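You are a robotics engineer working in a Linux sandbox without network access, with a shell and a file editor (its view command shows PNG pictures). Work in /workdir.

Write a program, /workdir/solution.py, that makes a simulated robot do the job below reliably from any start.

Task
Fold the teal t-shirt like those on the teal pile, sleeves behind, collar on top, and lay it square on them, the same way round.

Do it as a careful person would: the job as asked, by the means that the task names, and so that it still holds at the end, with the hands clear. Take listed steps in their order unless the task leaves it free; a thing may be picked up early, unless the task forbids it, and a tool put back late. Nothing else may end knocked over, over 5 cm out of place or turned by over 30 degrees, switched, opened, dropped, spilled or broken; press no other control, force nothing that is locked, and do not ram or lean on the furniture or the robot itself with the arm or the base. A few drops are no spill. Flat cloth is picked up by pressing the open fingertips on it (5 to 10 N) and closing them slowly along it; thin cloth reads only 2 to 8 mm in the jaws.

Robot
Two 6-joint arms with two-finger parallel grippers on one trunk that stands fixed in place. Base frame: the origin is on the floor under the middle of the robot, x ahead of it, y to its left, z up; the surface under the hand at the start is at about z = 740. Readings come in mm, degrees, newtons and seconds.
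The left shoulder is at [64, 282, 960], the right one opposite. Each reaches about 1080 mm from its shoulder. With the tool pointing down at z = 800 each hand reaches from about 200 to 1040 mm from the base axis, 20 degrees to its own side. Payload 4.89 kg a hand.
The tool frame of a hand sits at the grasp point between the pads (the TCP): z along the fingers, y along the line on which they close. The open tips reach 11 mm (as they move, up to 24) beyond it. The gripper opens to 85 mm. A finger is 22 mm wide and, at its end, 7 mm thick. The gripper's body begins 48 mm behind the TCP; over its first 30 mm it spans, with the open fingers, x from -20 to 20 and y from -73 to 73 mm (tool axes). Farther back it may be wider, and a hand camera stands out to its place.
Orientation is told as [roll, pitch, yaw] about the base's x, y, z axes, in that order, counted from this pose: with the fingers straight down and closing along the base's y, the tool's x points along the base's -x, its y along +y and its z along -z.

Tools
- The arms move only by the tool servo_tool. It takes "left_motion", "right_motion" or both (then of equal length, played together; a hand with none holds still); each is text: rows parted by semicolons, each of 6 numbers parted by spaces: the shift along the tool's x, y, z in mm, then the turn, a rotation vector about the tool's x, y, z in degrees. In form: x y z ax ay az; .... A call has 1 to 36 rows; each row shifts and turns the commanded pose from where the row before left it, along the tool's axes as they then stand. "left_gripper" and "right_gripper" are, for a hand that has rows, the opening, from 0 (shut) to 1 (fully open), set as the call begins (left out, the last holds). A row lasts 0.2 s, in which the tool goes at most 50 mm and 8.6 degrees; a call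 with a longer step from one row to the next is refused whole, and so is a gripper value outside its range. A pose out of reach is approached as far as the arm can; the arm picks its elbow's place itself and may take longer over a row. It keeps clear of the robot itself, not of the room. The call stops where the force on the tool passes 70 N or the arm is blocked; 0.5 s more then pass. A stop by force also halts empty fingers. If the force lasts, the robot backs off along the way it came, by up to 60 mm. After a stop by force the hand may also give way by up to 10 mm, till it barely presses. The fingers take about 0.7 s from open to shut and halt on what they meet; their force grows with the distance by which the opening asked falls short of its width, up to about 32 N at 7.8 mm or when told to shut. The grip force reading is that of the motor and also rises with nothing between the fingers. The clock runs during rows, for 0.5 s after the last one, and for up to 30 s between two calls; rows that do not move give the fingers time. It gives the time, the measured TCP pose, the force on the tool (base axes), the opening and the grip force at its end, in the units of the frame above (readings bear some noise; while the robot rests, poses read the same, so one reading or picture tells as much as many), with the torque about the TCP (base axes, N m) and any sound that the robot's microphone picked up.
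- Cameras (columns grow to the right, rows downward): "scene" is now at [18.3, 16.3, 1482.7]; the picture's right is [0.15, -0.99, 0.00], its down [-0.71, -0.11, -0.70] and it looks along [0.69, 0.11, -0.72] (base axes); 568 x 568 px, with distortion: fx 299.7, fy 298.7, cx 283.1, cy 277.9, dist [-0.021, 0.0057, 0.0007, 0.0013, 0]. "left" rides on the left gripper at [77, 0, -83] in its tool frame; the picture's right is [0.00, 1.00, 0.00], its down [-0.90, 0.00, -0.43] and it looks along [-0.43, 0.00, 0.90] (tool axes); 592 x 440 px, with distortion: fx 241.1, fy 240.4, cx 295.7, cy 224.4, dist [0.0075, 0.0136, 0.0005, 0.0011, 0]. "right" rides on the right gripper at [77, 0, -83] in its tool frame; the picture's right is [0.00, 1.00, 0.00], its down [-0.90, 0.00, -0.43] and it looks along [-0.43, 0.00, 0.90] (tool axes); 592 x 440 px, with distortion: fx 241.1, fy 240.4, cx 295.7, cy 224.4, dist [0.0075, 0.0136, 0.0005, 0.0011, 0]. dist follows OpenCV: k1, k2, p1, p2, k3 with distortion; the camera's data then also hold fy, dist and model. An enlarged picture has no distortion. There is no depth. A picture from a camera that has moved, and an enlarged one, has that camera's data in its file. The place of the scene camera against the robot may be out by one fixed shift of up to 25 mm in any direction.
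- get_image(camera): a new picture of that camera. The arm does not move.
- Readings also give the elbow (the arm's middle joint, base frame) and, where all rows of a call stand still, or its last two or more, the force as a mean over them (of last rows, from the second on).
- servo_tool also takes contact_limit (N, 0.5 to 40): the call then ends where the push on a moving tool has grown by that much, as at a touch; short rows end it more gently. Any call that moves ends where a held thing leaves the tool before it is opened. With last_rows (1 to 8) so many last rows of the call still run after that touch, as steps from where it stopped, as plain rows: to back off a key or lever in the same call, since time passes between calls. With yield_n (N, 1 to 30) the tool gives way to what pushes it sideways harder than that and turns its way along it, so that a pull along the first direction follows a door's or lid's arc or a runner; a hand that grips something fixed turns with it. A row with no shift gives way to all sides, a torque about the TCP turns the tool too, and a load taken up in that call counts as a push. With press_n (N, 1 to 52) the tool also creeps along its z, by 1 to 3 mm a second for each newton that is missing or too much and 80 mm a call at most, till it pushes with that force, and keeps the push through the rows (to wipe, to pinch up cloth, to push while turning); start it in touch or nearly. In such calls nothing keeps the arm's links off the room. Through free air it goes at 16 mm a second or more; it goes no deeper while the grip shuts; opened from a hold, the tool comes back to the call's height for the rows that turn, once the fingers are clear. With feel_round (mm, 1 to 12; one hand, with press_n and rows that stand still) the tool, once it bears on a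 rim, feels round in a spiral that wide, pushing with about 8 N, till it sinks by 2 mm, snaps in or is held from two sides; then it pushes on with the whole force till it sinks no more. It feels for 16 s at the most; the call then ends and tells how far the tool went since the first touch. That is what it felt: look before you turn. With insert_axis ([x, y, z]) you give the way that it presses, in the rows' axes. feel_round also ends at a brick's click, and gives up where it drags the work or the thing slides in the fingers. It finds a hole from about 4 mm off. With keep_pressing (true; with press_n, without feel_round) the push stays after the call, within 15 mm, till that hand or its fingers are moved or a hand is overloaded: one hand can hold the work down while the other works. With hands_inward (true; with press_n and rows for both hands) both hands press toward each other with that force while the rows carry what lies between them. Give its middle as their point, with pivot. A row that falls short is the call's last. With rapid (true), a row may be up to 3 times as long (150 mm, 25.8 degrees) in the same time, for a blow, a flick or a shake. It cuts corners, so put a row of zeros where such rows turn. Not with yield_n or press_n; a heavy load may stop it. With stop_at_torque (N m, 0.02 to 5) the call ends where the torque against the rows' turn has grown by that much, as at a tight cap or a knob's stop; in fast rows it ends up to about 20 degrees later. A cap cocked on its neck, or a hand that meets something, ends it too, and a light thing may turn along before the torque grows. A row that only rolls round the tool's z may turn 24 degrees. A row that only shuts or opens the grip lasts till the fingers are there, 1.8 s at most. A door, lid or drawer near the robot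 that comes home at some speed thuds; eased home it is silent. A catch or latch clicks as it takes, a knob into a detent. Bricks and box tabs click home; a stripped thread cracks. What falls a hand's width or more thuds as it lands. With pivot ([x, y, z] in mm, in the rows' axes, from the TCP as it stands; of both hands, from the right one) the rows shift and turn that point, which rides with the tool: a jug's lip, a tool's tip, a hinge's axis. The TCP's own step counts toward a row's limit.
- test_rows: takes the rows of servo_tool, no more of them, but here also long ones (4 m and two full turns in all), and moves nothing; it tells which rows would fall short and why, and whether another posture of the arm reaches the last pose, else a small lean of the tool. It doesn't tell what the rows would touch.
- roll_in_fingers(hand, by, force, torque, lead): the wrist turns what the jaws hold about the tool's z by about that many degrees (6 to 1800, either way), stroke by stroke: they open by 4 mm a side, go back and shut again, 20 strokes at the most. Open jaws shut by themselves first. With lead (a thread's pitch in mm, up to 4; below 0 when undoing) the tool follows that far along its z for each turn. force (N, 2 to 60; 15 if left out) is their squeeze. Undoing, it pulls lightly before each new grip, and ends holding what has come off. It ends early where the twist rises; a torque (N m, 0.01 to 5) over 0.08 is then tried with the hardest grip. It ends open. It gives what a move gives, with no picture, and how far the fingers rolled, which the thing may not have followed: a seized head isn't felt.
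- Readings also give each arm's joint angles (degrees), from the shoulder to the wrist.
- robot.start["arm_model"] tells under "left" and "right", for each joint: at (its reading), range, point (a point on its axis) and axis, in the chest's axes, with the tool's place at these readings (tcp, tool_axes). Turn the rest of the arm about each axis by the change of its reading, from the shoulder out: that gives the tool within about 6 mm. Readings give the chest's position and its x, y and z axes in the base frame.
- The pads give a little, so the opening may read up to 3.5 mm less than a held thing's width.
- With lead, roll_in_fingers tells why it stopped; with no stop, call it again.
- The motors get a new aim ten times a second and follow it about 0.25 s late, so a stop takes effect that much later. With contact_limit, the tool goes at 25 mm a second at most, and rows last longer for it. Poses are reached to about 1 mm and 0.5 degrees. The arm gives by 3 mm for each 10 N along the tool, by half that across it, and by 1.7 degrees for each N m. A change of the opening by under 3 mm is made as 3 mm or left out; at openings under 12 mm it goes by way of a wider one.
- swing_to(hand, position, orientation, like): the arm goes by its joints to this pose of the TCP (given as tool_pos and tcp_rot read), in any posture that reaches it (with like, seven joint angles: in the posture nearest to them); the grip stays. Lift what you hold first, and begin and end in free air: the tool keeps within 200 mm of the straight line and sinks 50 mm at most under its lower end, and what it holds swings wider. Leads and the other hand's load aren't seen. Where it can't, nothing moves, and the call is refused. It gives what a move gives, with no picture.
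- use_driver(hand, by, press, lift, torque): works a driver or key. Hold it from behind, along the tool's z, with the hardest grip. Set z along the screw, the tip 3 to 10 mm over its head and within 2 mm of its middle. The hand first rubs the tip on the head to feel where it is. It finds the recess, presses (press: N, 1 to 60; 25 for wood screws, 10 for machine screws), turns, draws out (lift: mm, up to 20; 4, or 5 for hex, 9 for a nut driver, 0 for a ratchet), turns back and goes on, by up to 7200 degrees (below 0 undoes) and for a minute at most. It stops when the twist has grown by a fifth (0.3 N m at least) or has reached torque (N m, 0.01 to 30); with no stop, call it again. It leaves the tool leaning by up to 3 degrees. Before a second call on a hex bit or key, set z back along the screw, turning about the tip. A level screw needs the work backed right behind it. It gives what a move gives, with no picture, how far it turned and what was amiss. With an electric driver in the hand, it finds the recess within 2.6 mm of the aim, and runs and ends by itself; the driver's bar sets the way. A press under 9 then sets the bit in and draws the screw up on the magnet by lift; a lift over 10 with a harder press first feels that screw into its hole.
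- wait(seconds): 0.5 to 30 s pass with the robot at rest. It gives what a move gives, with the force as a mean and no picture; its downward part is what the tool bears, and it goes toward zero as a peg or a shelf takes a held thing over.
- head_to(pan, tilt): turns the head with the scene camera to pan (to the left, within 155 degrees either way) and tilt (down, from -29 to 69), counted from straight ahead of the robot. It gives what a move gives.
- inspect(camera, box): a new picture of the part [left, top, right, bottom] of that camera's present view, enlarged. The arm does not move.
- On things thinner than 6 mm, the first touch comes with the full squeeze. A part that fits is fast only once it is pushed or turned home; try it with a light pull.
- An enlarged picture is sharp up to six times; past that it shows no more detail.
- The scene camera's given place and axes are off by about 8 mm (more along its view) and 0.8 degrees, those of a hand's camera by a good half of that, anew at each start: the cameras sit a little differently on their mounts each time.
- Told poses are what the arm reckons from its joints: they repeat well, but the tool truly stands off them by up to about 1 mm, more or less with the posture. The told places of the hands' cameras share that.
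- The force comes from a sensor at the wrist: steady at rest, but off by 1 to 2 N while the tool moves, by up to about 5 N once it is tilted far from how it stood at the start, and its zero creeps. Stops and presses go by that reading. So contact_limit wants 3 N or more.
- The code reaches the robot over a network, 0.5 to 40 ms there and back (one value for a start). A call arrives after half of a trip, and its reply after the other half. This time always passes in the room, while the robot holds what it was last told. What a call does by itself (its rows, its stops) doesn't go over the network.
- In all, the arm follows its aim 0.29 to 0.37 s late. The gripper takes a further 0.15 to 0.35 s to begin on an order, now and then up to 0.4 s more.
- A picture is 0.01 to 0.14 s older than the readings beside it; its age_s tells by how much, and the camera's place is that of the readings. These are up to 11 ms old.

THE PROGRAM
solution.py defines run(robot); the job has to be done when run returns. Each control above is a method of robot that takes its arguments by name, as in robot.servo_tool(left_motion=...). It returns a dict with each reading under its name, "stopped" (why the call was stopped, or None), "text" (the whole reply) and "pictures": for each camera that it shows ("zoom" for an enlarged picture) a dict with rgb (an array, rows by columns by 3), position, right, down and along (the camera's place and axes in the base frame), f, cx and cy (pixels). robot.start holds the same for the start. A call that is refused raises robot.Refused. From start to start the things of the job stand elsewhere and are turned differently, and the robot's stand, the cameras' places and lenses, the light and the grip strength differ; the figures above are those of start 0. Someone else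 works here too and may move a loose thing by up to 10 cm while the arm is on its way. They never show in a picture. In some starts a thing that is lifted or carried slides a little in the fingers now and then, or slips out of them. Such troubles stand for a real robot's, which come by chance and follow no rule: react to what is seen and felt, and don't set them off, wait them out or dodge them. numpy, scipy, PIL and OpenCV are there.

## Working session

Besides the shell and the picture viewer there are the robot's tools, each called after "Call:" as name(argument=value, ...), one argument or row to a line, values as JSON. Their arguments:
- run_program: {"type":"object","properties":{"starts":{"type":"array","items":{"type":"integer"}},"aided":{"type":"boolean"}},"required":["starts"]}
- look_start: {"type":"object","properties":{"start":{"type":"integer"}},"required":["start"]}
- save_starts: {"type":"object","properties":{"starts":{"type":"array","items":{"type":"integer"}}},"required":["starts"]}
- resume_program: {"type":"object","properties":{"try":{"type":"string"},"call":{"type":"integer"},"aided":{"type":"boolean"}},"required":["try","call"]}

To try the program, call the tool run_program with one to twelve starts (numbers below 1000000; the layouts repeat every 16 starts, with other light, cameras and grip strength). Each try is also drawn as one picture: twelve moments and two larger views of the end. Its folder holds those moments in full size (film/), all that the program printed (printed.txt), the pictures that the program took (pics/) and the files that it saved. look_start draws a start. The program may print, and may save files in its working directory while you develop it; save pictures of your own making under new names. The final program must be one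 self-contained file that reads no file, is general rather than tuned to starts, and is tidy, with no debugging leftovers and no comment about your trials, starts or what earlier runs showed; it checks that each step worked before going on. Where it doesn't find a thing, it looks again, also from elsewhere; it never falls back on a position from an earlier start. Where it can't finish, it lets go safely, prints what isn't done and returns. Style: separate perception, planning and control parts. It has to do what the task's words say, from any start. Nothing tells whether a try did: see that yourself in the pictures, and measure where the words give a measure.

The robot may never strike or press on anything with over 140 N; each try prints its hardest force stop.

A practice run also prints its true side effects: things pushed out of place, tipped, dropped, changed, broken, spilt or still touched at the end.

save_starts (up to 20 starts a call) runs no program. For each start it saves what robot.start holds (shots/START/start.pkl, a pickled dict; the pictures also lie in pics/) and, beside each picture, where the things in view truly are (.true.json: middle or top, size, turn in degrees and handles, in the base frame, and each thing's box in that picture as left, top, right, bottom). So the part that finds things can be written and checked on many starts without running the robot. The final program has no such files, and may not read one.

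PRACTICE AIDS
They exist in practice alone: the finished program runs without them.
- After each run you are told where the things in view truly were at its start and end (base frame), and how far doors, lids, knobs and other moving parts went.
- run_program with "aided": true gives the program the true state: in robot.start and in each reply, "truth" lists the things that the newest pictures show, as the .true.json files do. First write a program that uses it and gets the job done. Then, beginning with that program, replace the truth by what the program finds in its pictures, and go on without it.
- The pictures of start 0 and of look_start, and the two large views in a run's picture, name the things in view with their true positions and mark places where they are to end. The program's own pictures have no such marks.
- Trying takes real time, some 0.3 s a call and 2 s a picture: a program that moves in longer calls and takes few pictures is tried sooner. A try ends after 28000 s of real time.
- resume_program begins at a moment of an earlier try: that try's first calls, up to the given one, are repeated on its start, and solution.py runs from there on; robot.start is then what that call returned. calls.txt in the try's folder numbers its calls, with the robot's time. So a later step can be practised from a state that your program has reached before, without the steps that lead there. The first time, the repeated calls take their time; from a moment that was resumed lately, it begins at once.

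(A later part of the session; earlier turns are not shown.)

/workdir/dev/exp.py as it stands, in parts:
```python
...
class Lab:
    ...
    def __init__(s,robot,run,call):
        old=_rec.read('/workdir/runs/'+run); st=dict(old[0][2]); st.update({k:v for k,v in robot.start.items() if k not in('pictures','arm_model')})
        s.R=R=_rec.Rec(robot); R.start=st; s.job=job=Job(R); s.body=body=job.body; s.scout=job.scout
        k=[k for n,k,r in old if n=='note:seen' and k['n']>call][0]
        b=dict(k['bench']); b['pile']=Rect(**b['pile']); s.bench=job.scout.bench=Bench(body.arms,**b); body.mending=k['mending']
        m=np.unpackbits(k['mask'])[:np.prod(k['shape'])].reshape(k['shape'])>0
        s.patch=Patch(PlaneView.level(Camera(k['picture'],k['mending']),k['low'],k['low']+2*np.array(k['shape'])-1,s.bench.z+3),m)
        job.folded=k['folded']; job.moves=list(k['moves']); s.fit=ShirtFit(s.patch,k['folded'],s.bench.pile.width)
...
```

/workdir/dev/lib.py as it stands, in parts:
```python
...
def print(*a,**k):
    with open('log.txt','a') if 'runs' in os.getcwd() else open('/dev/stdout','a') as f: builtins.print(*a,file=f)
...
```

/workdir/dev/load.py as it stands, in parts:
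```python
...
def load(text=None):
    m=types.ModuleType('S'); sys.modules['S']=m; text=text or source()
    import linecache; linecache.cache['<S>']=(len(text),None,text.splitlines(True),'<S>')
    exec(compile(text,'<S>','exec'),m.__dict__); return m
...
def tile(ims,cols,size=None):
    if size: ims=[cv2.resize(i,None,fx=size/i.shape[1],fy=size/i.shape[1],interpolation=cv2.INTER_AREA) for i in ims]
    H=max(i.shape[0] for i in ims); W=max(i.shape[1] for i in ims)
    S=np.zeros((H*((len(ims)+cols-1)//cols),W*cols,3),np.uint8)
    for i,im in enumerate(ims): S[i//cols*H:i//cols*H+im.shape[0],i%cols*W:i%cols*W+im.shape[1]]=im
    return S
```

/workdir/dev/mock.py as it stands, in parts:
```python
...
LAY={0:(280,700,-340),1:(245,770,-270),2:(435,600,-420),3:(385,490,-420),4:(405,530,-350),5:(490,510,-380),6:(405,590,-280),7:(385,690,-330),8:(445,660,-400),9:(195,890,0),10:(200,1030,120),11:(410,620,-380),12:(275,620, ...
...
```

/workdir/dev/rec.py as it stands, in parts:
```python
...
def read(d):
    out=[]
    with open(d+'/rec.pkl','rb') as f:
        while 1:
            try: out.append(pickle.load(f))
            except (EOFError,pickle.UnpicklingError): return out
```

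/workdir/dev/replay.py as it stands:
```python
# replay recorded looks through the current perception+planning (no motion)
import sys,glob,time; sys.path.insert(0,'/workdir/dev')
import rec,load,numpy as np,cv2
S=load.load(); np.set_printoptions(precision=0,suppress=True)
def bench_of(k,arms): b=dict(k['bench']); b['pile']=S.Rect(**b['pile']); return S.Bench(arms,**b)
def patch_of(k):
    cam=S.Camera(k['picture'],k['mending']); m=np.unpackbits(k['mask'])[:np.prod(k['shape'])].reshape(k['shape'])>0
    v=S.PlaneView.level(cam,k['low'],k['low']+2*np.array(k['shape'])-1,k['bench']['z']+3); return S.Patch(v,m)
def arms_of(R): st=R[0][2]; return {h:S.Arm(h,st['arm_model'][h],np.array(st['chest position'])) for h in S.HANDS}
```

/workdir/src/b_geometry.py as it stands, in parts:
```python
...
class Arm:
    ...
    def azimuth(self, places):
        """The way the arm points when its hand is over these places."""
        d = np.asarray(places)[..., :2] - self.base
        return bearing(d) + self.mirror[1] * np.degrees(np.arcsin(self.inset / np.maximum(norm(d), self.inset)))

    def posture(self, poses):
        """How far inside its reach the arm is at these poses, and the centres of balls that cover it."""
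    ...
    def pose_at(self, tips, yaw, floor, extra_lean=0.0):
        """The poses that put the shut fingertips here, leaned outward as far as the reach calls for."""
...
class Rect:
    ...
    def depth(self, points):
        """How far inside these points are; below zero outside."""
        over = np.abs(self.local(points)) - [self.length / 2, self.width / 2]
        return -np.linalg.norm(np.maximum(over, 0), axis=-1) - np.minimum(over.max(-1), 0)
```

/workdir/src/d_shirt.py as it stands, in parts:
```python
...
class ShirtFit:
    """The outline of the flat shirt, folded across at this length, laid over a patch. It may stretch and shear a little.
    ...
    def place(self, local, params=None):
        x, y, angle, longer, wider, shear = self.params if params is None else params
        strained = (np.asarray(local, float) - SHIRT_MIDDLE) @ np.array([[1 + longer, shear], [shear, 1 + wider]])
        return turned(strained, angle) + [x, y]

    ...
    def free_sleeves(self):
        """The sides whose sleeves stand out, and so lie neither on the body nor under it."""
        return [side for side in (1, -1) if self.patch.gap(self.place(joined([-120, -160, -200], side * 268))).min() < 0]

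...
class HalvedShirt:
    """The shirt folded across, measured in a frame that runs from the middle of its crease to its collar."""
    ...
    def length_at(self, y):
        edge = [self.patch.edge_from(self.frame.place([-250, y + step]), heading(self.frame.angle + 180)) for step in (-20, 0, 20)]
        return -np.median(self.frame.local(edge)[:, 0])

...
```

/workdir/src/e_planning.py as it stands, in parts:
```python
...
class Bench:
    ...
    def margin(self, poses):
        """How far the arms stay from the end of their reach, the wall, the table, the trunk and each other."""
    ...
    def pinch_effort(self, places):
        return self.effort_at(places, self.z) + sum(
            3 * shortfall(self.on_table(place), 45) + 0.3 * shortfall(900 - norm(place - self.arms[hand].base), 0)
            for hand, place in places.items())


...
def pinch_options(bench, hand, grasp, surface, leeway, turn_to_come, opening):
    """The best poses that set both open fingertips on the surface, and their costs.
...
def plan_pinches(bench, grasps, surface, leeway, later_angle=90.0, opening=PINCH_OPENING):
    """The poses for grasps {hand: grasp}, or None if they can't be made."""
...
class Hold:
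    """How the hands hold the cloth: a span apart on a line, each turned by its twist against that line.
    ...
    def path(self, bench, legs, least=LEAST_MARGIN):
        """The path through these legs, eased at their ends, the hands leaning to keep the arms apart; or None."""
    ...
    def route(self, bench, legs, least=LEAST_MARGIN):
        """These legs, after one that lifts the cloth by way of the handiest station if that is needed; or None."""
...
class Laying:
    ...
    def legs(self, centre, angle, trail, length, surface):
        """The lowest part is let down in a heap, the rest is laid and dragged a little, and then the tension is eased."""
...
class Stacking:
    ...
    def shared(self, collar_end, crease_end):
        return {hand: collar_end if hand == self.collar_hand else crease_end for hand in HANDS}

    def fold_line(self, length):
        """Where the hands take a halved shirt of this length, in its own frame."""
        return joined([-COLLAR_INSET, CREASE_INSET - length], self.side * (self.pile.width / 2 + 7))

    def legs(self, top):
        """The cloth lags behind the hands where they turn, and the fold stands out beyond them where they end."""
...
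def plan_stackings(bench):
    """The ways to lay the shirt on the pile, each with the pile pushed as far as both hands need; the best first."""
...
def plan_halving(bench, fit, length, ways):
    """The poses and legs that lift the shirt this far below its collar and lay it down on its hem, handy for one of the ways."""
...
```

```bash
cd /workdir; cat > /tmp/g.py <<'E'
import sys; sys.path.insert(0,'/workdir/dev')
import rec,glob,numpy as np
rows=[]
for d in sorted(sum((glob.glob('/workdir/runs/'+g) for g in sys.argv[1].split(',')),[])):
    R=rec.read(d); cur=None; clock=0
    for n,k,r in R:
        if n=='note:take': cur=dict(d=d[-2:],move=k['move'],hands=list(k['poses']),seq={h:[] for h in k['poses']},shut=False); rows.append(cur)
        if n=='servo_tool' and 'clock' in r:
            if cur:
                g=[k.get(h+'_gripper') for h in cur['hands']]
                if g[0]==0: cur['shut']=True; cur['dt']=r['clock']-clock
                elif cur['shut'] and any(g): cur=None
                if cur and cur['shut']:
                    for h in cur['hands']: cur['seq'][h].append((r[h+'_gripper_width'],r[h+'_finger_force']))
            clock=r['clock']
n=0
for c in rows:
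    for h,s in c['seq'].items():
        if not s: continue
        n+=1
        if min(g for w,g in s)<12 or s[-1][0]<1: print(c['d'],c['move'][:12],h[0],'%.1fs'%c['dt'],' '.join('%.1f/%.0f'%x for x in s))
print(n)
E
python3 /tmp/g.py '018_*,010_*'
```

```text
32 apex l 5.6s 4.4/6 4.0/4 4.4/4 4.0/4
32 apex r 5.6s 4.8/3 2.4/23 2.4/23 2.4/22
32 first side l 5.6s 5.3/3 2.9/23 2.9/22 2.4/23 2.4/23
32 first side r 5.6s 4.0/8 3.5/7 3.5/6 2.9/5 2.9/4
32 second side l 5.7s 4.8/2 2.4/23 2.4/23 2.4/23
33 ends l 5.7s 4.1/7 3.5/6 4.1/7 3.5/6
33 ends r 5.7s 5.5/5 4.9/4 5.2/4 4.9/3
33 shoulder and l 5.7s 4.9/7 4.1/5 4.1/6 4.1/5
33 shoulder and r 5.7s 5.2/5 2.3/29 2.3/29 2.3/29
33 shoulder and l 5.7s 6.1/9 4.3/29 4.3/28 4.1/29
33 first side l 5.7s 3.5/9 3.5/8 3.5/9 3.5/9 3.5/9
33 stack l 5.7s 5.5/6 2.9/29 2.3/29 2.3/29
34 ends l 5.7s 4.5/7 4.0/6 4.0/6 4.0/5
34 hem and shou r 5.7s 4.5/7 4.0/5 4.0/5 4.0/4
34 first side l 5.8s 6.1/7 3.5/28 3.5/28 3.5/28 3.5/28
34 first side r 5.8s 4.5/7 4.0/6 4.0/7 4.0/6 4.0/6
34 packet r 5.7s 3.5/4 1.9/28 1.9/28
34 one corner l 5.7s 4.8/5 2.9/28 2.9/28 2.9/28
34 ends l 5.7s 4.0/10 4.0/9 4.0/10 4.0/9
34 shoulder and r 5.7s 5.1/7
35 one corner r 1.7s 0.0/26
35 one corner r 1.9s 0.0/26
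35 one corner r 1.7s 0.0/26
35 one corner r 1.5s 0.0/26
35 one corner r 1.9s 0.0/26
35 one corner r 2.1s 0.0/26
35 one corner r 1.8s 0.0/26
35 one corner r 1.7s 0.0/26
35 one corner r 1.6s 0.0/26
35 one corner r 1.7s 0.0/26
35 one corner r 1.7s 0.0/26
35 one corner r 1.5s 0.0/26
35 one corner r 1.7s 0.0/26
35 one corner r 1.7s 0.0/26
35 one corner r 1.5s 0.0/26
35 one corner r 1.7s 0.0/26
35 one corner r 2.1s 0.0/26
35 one corner r 2.1s 0.0/26
35 one corner r 1.7s 0.0/26
35 one corner r 1.5s 0.0/26
35 one corner r 1.9s 0.0/26
35 one corner r 1.5s 0.0/26
35 one corner r 1.5s 0.0/26
35 one corner r 1.7s 0.0/25
35 one corner r 1.7s 0.0/25
35 one corner r 1.7s 0.0/26
35 one corner r 1.7s 0.0/26
35 one corner r 1.8s 0.0/26
35 one corner r 1.5s 0.0/26
35 one corner r 1.7s 0.0/26
35 one corner r 1.5s 0.0/26
35 one corner r 1.5s 0.0/25
35 one corner r 1.5s 0.0/26
35 one corner r 1.5s 0.0/26
35 one corner r 1.5s 0.0/26
35 one corner r 1.5s 0.0/28
35 one corner r 1.5s 0.0/26
35 one corner r 1.7s 0.0/26
35 one corner r 1.5s 0.0/29
35 one corner r 1.7s 0.0/28
35 one corner r 1.5s 0.0/26
35 one corner r 1.5s 0.0/26
35 one corner r 1.5s 0.0/29
35 one corner r 1.9s 0.0/26
36 one corner r 5.6s 6.0/10 3.6/30 3.6/30 3.6/30
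36 ends r 5.6s 0.5/2
36 hem and cuff r 5.6s 4.8/6 4.3/5 4.3/5 4.3/4
36 first side l 5.6s 4.3/6 3.6/4 3.1/4 3.1/3 3.1/3
36 packet l 5.6s 5.3/6 2.4/30 2.4/30
37 one corner r 5.7s 6.4/10 3.8/34 3.8/35 3.8/34
37 hem and hem l 1.6s 0.0/26
37 first side l 5.7s 3.8/13 3.8/12 3.8/13 3.5/11 3.5/12
37 second side r 5.7s 3.5/9 3.2/9 2.9/7 2.9/6
37 apex l 5.7s 3.8/13 3.5/12 3.5/12 3.5/11
37 apex r 5.7s 4.5/7 3.8/6 3.8/5 3.8/5
38 ends r 5.7s 6.4/9 4.5/27 4.5/28 4.5/28
38 first side l 5.7s 4.5/5 4.0/4 4.0/3 2.4/28 2.4/28
38 apex l 5.6s 3.2/6 2.9/6 3.2/8 3.2/7
38 apex r 5.6s 6.7/8 6.4/8 6.4/7 6.1/6
38 first side r 5.6s 4.8/7 4.5/5 4.5/5 4.0/4 4.0/4
38 apex l 5.6s 4.5/3 2.4/27 2.4/28 1.9/28
38 second side r 5.7s 4.5/7 4.0/7 4.0/7 4.0/6
38 packet l 5.6s 6.7/7
38 packet r 5.6s 5.1/3
39 packet r 5.6s 4.4/5 3.5/2 4.0/3
39 apex l 5.6s 5.5/2 2.9/22 2.9/21 2.9/20
39 apex r 5.7s 5.9/8 4.4/21 4.4/21 4.0/21
40 ends l 5.6s 0.0/17
40 ends r 5.6s 4.0/8
40 one corner r 5.6s 4.3/8 4.3/7 4.3/7 4.3/7
40 ends l 5.6s 4.7/6 4.3/5 3.2/27 3.2/26
40 ends r 5.6s 4.7/5 4.3/4 5.0/5 4.3/4
40 shoulder and l 5.6s 4.7/6 4.3/5 4.3/5 4.3/4
40 shoulder and r 5.6s 3.2/8 2.9/7 2.9/6 2.9/6
40 shoulder and r 5.6s 4.0/3 4.0/2 3.6/2 2.5/27
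40 hem and shou r 5.6s 4.0/7 4.0/6 4.0/7 4.0/6
40 hem and shou r 5.6s 3.6/8 3.6/8 3.6/8 3.6/7
40 first side r 5.6s 5.0/5 4.3/3 4.3/3 3.2/27 3.2/27
40 second side l 5.6s 4.0/10 3.6/9 3.6/10 3.6/10
40 second side r 5.6s 4.7/7 4.3/6 4.0/6 4.3/7
40 stack l 5.6s 7.6/13 6.5/10 4.3/26
40 stack r 5.6s 4.3/7 2.9/4 2.9/4
41 apex l 5.7s 4.4/9 4.0/8 4.4/10 4.4/8
41 first side r 5.7s 3.6/14 3.6/13 3.6/13 3.6/12
41 second side r 5.7s 3.6/12 3.2/10 2.8/9 3.2/10
41 stack r 5.7s 3.6/9 3.6/8 3.2/8 3.2/7
42 apex l 5.7s 4.1/3 2.7/20
42 apex r 5.7s 0.9/20 0.0/16
42 ends l 5.7s 4.8/4 4.4/3 4.8/4 4.4/3
42 shoulder and r 5.6s 3.6/6 3.6/5 3.6/5 4.1/6
42 shoulder and r 5.6s 6.5/5 4.8/2 4.8/2 3.2/20
42 one corner l 5.7s 2.7/2 2.0/20
42 one corner r 1.5s 0.0/14
46 ends r 1.7s 1.3/40 0.0/39
46 shoulder and r 5.7s 5.6/9 4.8/5 4.3/4 2.8/40
46 one corner l 5.7s 4.1/7 2.4/40 2.4/40 2.4/40
46 ends l 5.7s 6.0/8 0.0/32
46 ends r 5.7s 2.8/10 2.8/9
46 ends r 5.7s 4.1/11 3.6/10 3.6/10 3.6/10
46 hem and shou l 5.7s 4.3/11 4.1/10 4.1/10 4.1/10
46 hem and shou r 5.7s 4.3/8 4.1/7 4.1/7 4.1/7
48 ends l 5.6s 4.1/4 3.7/3 4.4/6 4.1/4
48 shoulder and r 5.6s 4.1/9 3.3/8 3.3/8 3.3/7
49 ends r 5.6s 4.0/10 4.0/9 4.0/10 4.0/9
49 shoulder and l 5.7s 4.0/10 3.6/9 3.6/9 3.6/10
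49 shoulder and r 5.7s 4.0/12 3.6/10 3.6/10 3.1/9
49 across r 5.6s 4.3/7 4.0/6 4.0/6 4.0/7
51 one corner r 5.7s 6.8/10 4.4/28 4.4/28 4.4/28
51 apex r 5.7s 4.8/8 4.0/6 4.0/6 4.0/6
51 hem and cuff l 5.7s 4.4/8 4.0/6 4.0/6 4.0/6
51 shoulder and l 5.7s 4.0/7 3.6/6 3.6/6 3.6/6
51 shoulder and r 5.7s 3.6/10 3.2/9 3.2/9 3.2/9
51 across l 5.7s 5.2/4 2.8/28 2.8/28 2.4/28
51 shoulder and l 1.5s 0.0/17
51 shoulder and l 5.7s 5.2/6 2.4/28 2.4/28 2.4/28
52 apex l 5.7s 0.0/19
52 apex r 5.7s 6.0/8
52 across l 5.7s 5.6/7 5.2/6 4.8/6 4.8/6
52 apex r 5.7s 4.8/7 4.4/6 4.4/6 4.4/5
52 across l 5.6s 4.4/6 4.0/5 4.0/5 4.4/6
52 across r 5.6s 3.2/9 3.2/8 2.8/7 2.8/7
52 across r 5.7s 4.0/6 3.6/6 3.6/6 3.6/5
53 one corner r 5.7s 6.4/12 4.4/26 4.4/27 4.4/26
53 apex l 5.7s 6.4/8 4.4/27 4.4/26 4.4/26
53 apex r 5.7s 4.8/8 3.6/5 2.0/0 0.0/22
53 apex r 5.7s 4.4/3 2.9/26 2.9/27 2.9/26
53 across r 5.7s 6.0/7 4.8/4 3.6/4 2.9/26
54 apex l 5.6s 4.0/7 3.6/6 3.6/6 3.6/6
54 apex r 5.6s 4.0/6 3.1/5 3.1/4 3.1/4
54 ends l 5.6s 4.3/4 2.4/31 2.4/31 1.9/30
54 ends r 5.6s 7.6/12 6.8/9 6.8/9 6.5/8
54 shoulder and r 5.6s 4.8/7 4.0/4 4.0/5 4.0/5
54 shoulder and l 5.6s 6.5/10 3.6/30 3.6/31 3.1/31
54 apex l 5.6s 4.0/10 3.6/9 3.6/9
54 apex r 5.6s 4.0/5 3.6/4 3.6/3
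55 one corner l 5.7s 6.8/9 3.1/25 3.1/26 3.1/26
55 shoulder and l 5.7s 4.8/8 4.4/6 4.4/6 4.1/5
55 across l 5.7s 7.1/8 5.4/4 5.1/4
55 across r 5.7s 4.4/5 4.1/4 0.0/2
55 across r 5.6s 6.1/6 4.8/26 4.8/25 4.4/26
55 ends r 5.7s 4.1/8 3.7/7 3.7/8 3.7/7
55 apex l 5.7s 7.5/13 6.5/10 6.5/10 6.8/10
56 hem and shou r 5.7s 5.2/9 4.1/4 4.1/4 2.8/43
56 across l 5.6s 4.3/10 4.1/9 4.1/8 4.1/8
57 ends l 5.7s 4.3/4 4.3/4 5.0/5 4.3/4
57 across l 5.7s 4.0/6 4.0/6 4.0/7 4.0/6
57 across r 5.7s 5.0/5 5.0/6 4.3/5 4.0/4
57 ends l 5.7s 3.6/12 3.6/11 3.6/12 3.6/11
57 apex r 5.7s 4.3/6 4.0/5 4.3/6 4.0/4
57 hem and shou l 5.7s 5.3/7 4.0/3 4.0/3 2.6/28
57 hem and shou r 5.7s 5.0/6 4.3/4 4.3/4 4.3/3
57 apex r 5.7s 5.0/4 2.3/28
58 hem and shou l 5.7s 3.5/9 3.5/9 3.5/9 3.5/9
58 hem and shou r 5.7s 3.5/11 3.5/9 3.5/10 3.5/10
58 apex r 5.7s 3.1/11 2.7/9 2.7/9 2.7/9
58 shoulder and r 5.7s 3.9/10 3.5/9 3.5/9 3.5/9
59 shoulder and l 5.7s 5.2/4 3.5/30 3.5/31 3.2/30
59 across l 5.7s 4.0/9 3.5/8 3.5/8 3.5/8
59 across r 5.7s 5.5/4 3.2/31 3.2/31 2.8/30
59 one corner r 5.7s 4.5/8 4.0/7 4.0/6 4.0/6
59 across r 5.7s 4.8/8 4.5/7 4.5/8 4.0/6
59 one corner r 5.7s 3.2/8 2.8/7
461
```

```bash
cd /workdir; cat > /tmp/s.py <<'E'
import sys; sys.path.insert(0,'/workdir/dev')
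from replay import *
for no,n0 in ((58,223),(56,None),(57,120),(59,None)):
    R=rec.read('/workdir/runs/018_start%d'%no); arms=arms_of(R)
    k=[k for n,k,r in R if n=='note:seen' and k['halved'] and (n0 is None or k['n']==n0)][0]
    b=bench_of(k,arms); fit=S.ShirtFit(patch_of(k),b.pile.length+14); h=S.HalvedShirt(fit); print(no,h.frame,fit.free_sleeves(),b.pile)
    for way in S.plan_stackings(b):
        line=way.fold_line(h.length_at(way.side*way.pile.width/2)); grasps=way.shared(*((p,h.frame.angle+90) for p in h.frame.place(line)))
        poses=S.plan_pinches(b,grasps,b.z+6,0,way.angle,60); msg=''
        if poses:
            hold=S.Hold(poses,20); msg=[round(way.angle+t) for t in hold.twist.values()], bool(hold.route(b,way.legs(b.pile_top),0.0))
        print('  ',way.side,way.collar_hand,int(way.cost),'%.0f'%way.pile.depth(h.patch.outline).max(),[g[0] for g in grasps.values()],poses and [p[3:] for p in poses.values()],msg)
E
python3 /tmp/s.py
```

```text
58 Rect(centre=array([729., 249.]), angle=np.float64(-5.106885504405029), length=0, width=0) [1] Rect(centre=array([ 424., -250.]), angle=np.float64(-6.824482488801777), length=np.float64(361.9551143157809), width=np.float64(278.3832374431103))
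   1 left 1411 -147 [array([668., 401.]), array([387., 426.])] None 
   -1 left 1590 -147 [array([642., 110.]), array([382., 133.])] [array([-5.,  0., -0.]), array([-5.,  0., -0.])] ([-7, -7], True)
   -1 right 1833 -147 [array([382., 133.]), array([642., 110.])] [array([-5.,  0., -0.]), array([-5.,  0., -0.])] ([-7, -7], True)
   1 right 3367 -34 [array([387., 426.]), array([668., 401.])] None 
56 Rect(centre=array([912., 152.]), angle=np.float64(1.2322429289548356), length=0, width=0) [1, -1] Rect(centre=array([ 710., -555.]), angle=np.float64(2.8759310453146156), length=np.float64(357.30490410242015), width=np.float64(277.7177688083659))
   1 right 7026 -43 [array([570., 291.]), array([835., 297.])] None 
   -1 right 7050 -72 [array([574.,  -1.]), array([841.,   5.])] [array([1., 0., 0.]), array([1., 0., 0.])] ([3, 3], True)
   -1 left 11209 138 [array([841.,   5.]), array([574.,  -1.])] [array([1., 0., 0.]), array([1., 0., 0.])] ([3, 3], True)
   1 left 11290 138 [array([835., 297.]), array([570., 291.])] [array([1., 0., 0.]), array([1., 0., 0.])] ([3, 3], True)
57 Rect(centre=array([770., 295.]), angle=np.float64(7.427333280443703), length=0, width=0) [1, -1] Rect(centre=array([ 482., -301.]), angle=np.float64(5.206992898908965), length=np.float64(361.8325076631832), width=np.float64(276.80181853012664))
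   1 right 1731 -141 [array([395., 393.]), array([678., 430.])] None 
   -1 right 1965 -141 [array([446., 106.]), array([715., 141.])] [array([7., 0., 0.]), array([7., 0., 0.])] ([5, 5], True)
   -1 left 2362 -141 [array([715., 141.]), array([446., 106.])] [array([7., 0., 0.]), array([7., 0., 0.])] ([5, 5], True)
   1 left 2508 -141 [array([678., 430.]), array([395., 393.])] [array([7., 0., 0.]), array([7., 0., 0.])] ([5, 5], True)
59 Rect(centre=array([790., 253.]), angle=np.float64(9.891545549975607), length=0, width=0) [1, -1] Rect(centre=array([ 649., -543.]), angle=np.float64(10.132695091505582), length=np.float64(358.2559281944056), width=np.float64(277.0494545866438))
   1 right 6840 -79 [array([435., 339.]), array([692., 384.])] None 
   -1 right 6994 -49 [array([483.,  52.]), array([742.,  97.])] [array([10.,  0.,  0.]), array([10.,  0.,  0.])] ([10, 10], True)
   -1 left 8974 -19 [array([742.,  97.]), array([483.,  52.])] [array([10.,  0.,  0.]), array([10.,  0.,  0.])] ([10, 10], True)
   1 left 10253 -19 [array([692., 384.]), array([435., 339.])] [array([10.,  0.,  0.]), array([10.,  0.,  0.])] ([10, 10], True)
```

```bash
cd /workdir; cat > /tmp/s.py <<'E'
import sys; sys.path.insert(0,'/workdir/dev')
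from replay import *
R=rec.read('/workdir/runs/018_start58'); arms=arms_of(R)
k=[k for n,k,r in R if n=='note:seen' and k['n']==204][0]
b=bench_of(k,arms); fit=S.ShirtFit(patch_of(k)); print(fit.free_sleeves(),b.low,b.high)
ways=[w for w in S.plan_stackings(b) if w.side in fit.free_sleeves()]
pl=S.plan_lay
def p2(*a):
    r=pl(*a); print('lay',r and (r[0],r[1][-1][1])); return r
S.plan_lay=p2
S.plan_halving(b,fit,361,ways)
P={'left':np.array([668.,401]),'right':np.array([387.,426])}
print(b.pinch_effort(P), b.margin({h:arms[h].pose_at(np.append(p,740),arms[h].azimuth(p),740) for h,p in P.items()}))
for h in P:
    po,c=S.pinch_options(b,h,(P[h],85.),746,0,0,60); print(h,po[:4],c[:4],arms[h].posture(po[:4])[0])
po=[S.pinch_options(b,h,(P[h],85.),746,0,0,60)[0] for h in P]
print(b.margin({'left':po[0][:,None],'right':po[1][None]}))
E
python3 /tmp/s.py; python3 dev/view.py 018_start53,018_start56,018_start59,018_start48,018_start49 seen 1: 226
```

```text
[1] [ 100. -428.] [922. 974.]
lay (np.float64(1422.40328483583), array([381., 276., 750.,  90.,  40.]))
lay (np.float64(4767.087205534412), array([573., 372., 750., 150.,  40.]))
49.362224432309986 22.908294677734375
left [[668. 401. 765.  -5.   0.  -0.]
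 [664. 401. 767.  -5.  12.  -1.]
 [661. 402. 768.  -5.  22.  -2.]
 [658. 402. 768.  -5.  32.  -3.]] [ 2. 12. 20. 28.] [273. 225. 192. 165.]
right [[383. 426. 767.  -5.  12.  -1.]
 [380. 427. 768.  -5.  22.  -2.]
 [377. 427. 768.  -5.  32.  -3.]
 [383. 426. 767. 175.  12.  -1.]] [19. 27. 35. 92.] [25. 33. 39. 25.]
[[ -2. -28. -37.  -2. -28. -37.   5.   5.]
 [ -2. -28. -37.  -2. -28. -37. -20. -20.]
 [-20. -32. -40. -20. -32. -40. -36. -36.]
 [-40. -42. -49. -51. -53. -49. -65. -65.]
 [ -2. -28. -37.  -2. -28. -37.   5.   5.]
 [ -2. -28. -37.  -2. -28. -37. -20. -20.]
 [-20. -32. -40. -20. -32. -40. -36. -36.]
 [-40. -42. -49. -51. -53. -49. -65. -65.]]
31
```

View /tmp/o.png

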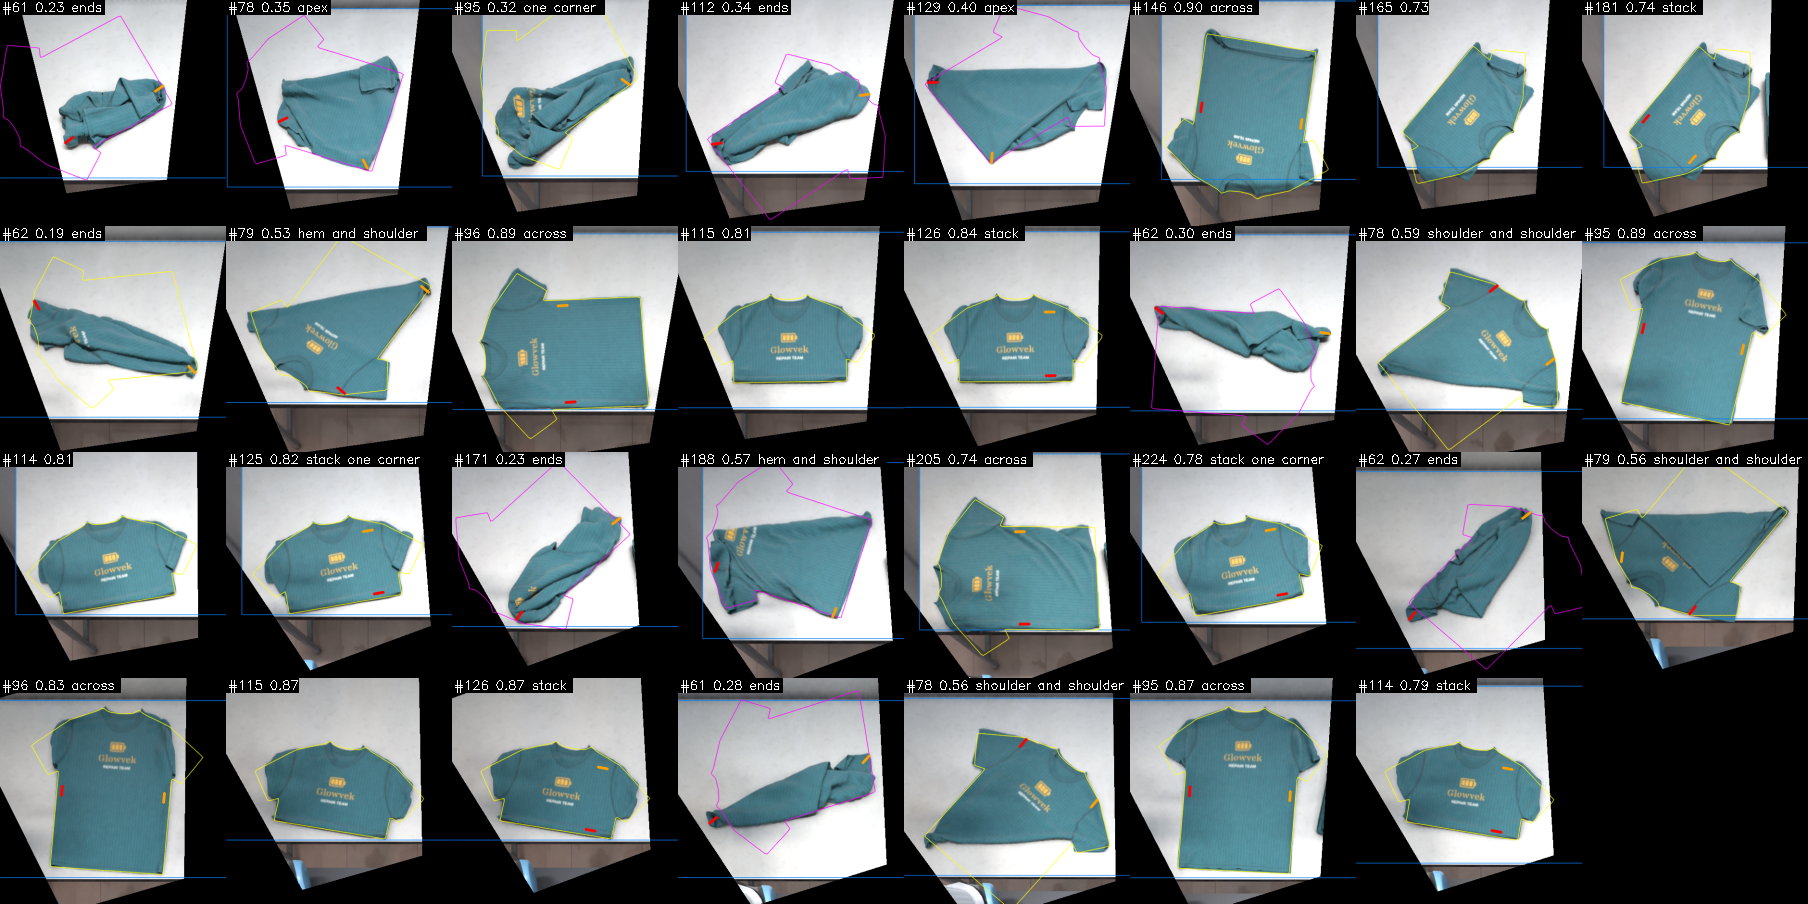

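```bash
cd /workdir; cat > /tmp/s.py <<'E'
import sys; sys.path.insert(0,'/workdir/dev')
from replay import *
import mock
ims=[]
for d in sorted(glob.glob('/workdir/runs/018_*')+glob.glob('/workdir/runs/010_*')):
    R=rec.read(d); no=int(d.split('start')[1]); i=[i for i,(n,k,r) in enumerate(R) if n=='note:seen'][0]; k=R[i][1]; b=k['bench']; near,left,_=mock.LAY[no%16]
    print(no,near,b['low']-[near,left-1500],b['high']-[near+750,left],'%.1f %.1f'%(b['z'],b['pile_top']),'%.0f %.0f'%(b['pile']['length'],b['pile']['width']))
    if no in(57,58,41,42,46):
        P=[r['pictures']['scene'] for n,k,r in R[:i] if n=='get_image']
        ims+= [np.ascontiguousarray(p['rgb'][...,::-1]) for p in (P[-1],)]
cv2.imwrite('/tmp/o.png',load.tile(ims,5,360))
E
python3 /tmp/s.py
```

```text
32 280 [10. 38.] [ -4. -24.] 739.2 778.4 359 278
33 245 [ -5. -30.] [-21. -46.] 739.7 778.4 359 278
34 435 [ 9. -8.] [-15. -28.] 740.1 778.5 354 277
35 385 [7. 4.] [-13. -16.] 739.5 778.4 356 277
36 405 [-13.  36.] [-31.  -6.] 739.6 778.2 357 279
37 490 [  2. -22.] [-12. -34.] 739.9 778.2 356 278
38 405 [-13.   2.] [-31. -16.] 739.9 778.2 360 278
39 385 [ 7. -2.] [-11. -16.] 739.7 777.9 356 278
40 445 [ -1. -20.] [-23. -36.] 739.7 778.2 358 278
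41 195 [-95.  -4.] [-21. -16.] 739.9 778.1 360 280
42 200 [-8. 50.] [-26. -58.] 739.6 778.4 364 276
46 240 [  2. -14.] [-14. -26.] 740.0 777.7 362 280
48 280 [12. 22.] [ -2. -26.] 739.8 778.3 359 277
49 245 [ -3. 110.] [-17. -44.] 739.6 778.5 359 278
50 435 [ 9. -8.] [-11. -26.] 740.4 778.6 355 278
51 385 [7. 2.] [-13. -14.] 740.0 778.0 358 277
52 405 [-15. 144.] [-37.  -4.] 739.5 778.0 354 278
53 490 [ 2. 34.] [ -6. -34.] 740.0 778.3 357 279
54 405 [-15.   8.] [-37. -14.] 739.6 777.8 360 277
55 385 [9. 0.] [-19. -16.] 739.6 778.5 354 276
56 445 [ -3. -22.] [-23. -36.] 739.5 777.7 357 278
57 195 [-1. 86.] [-17. -16.] 739.5 778.5 362 276
58 200 [-100.   42.] [-28. -56.] 739.7 778.6 362 278
59 410 [-18.  18.] [-36.   4.] 739.6 778.2 359 277
```

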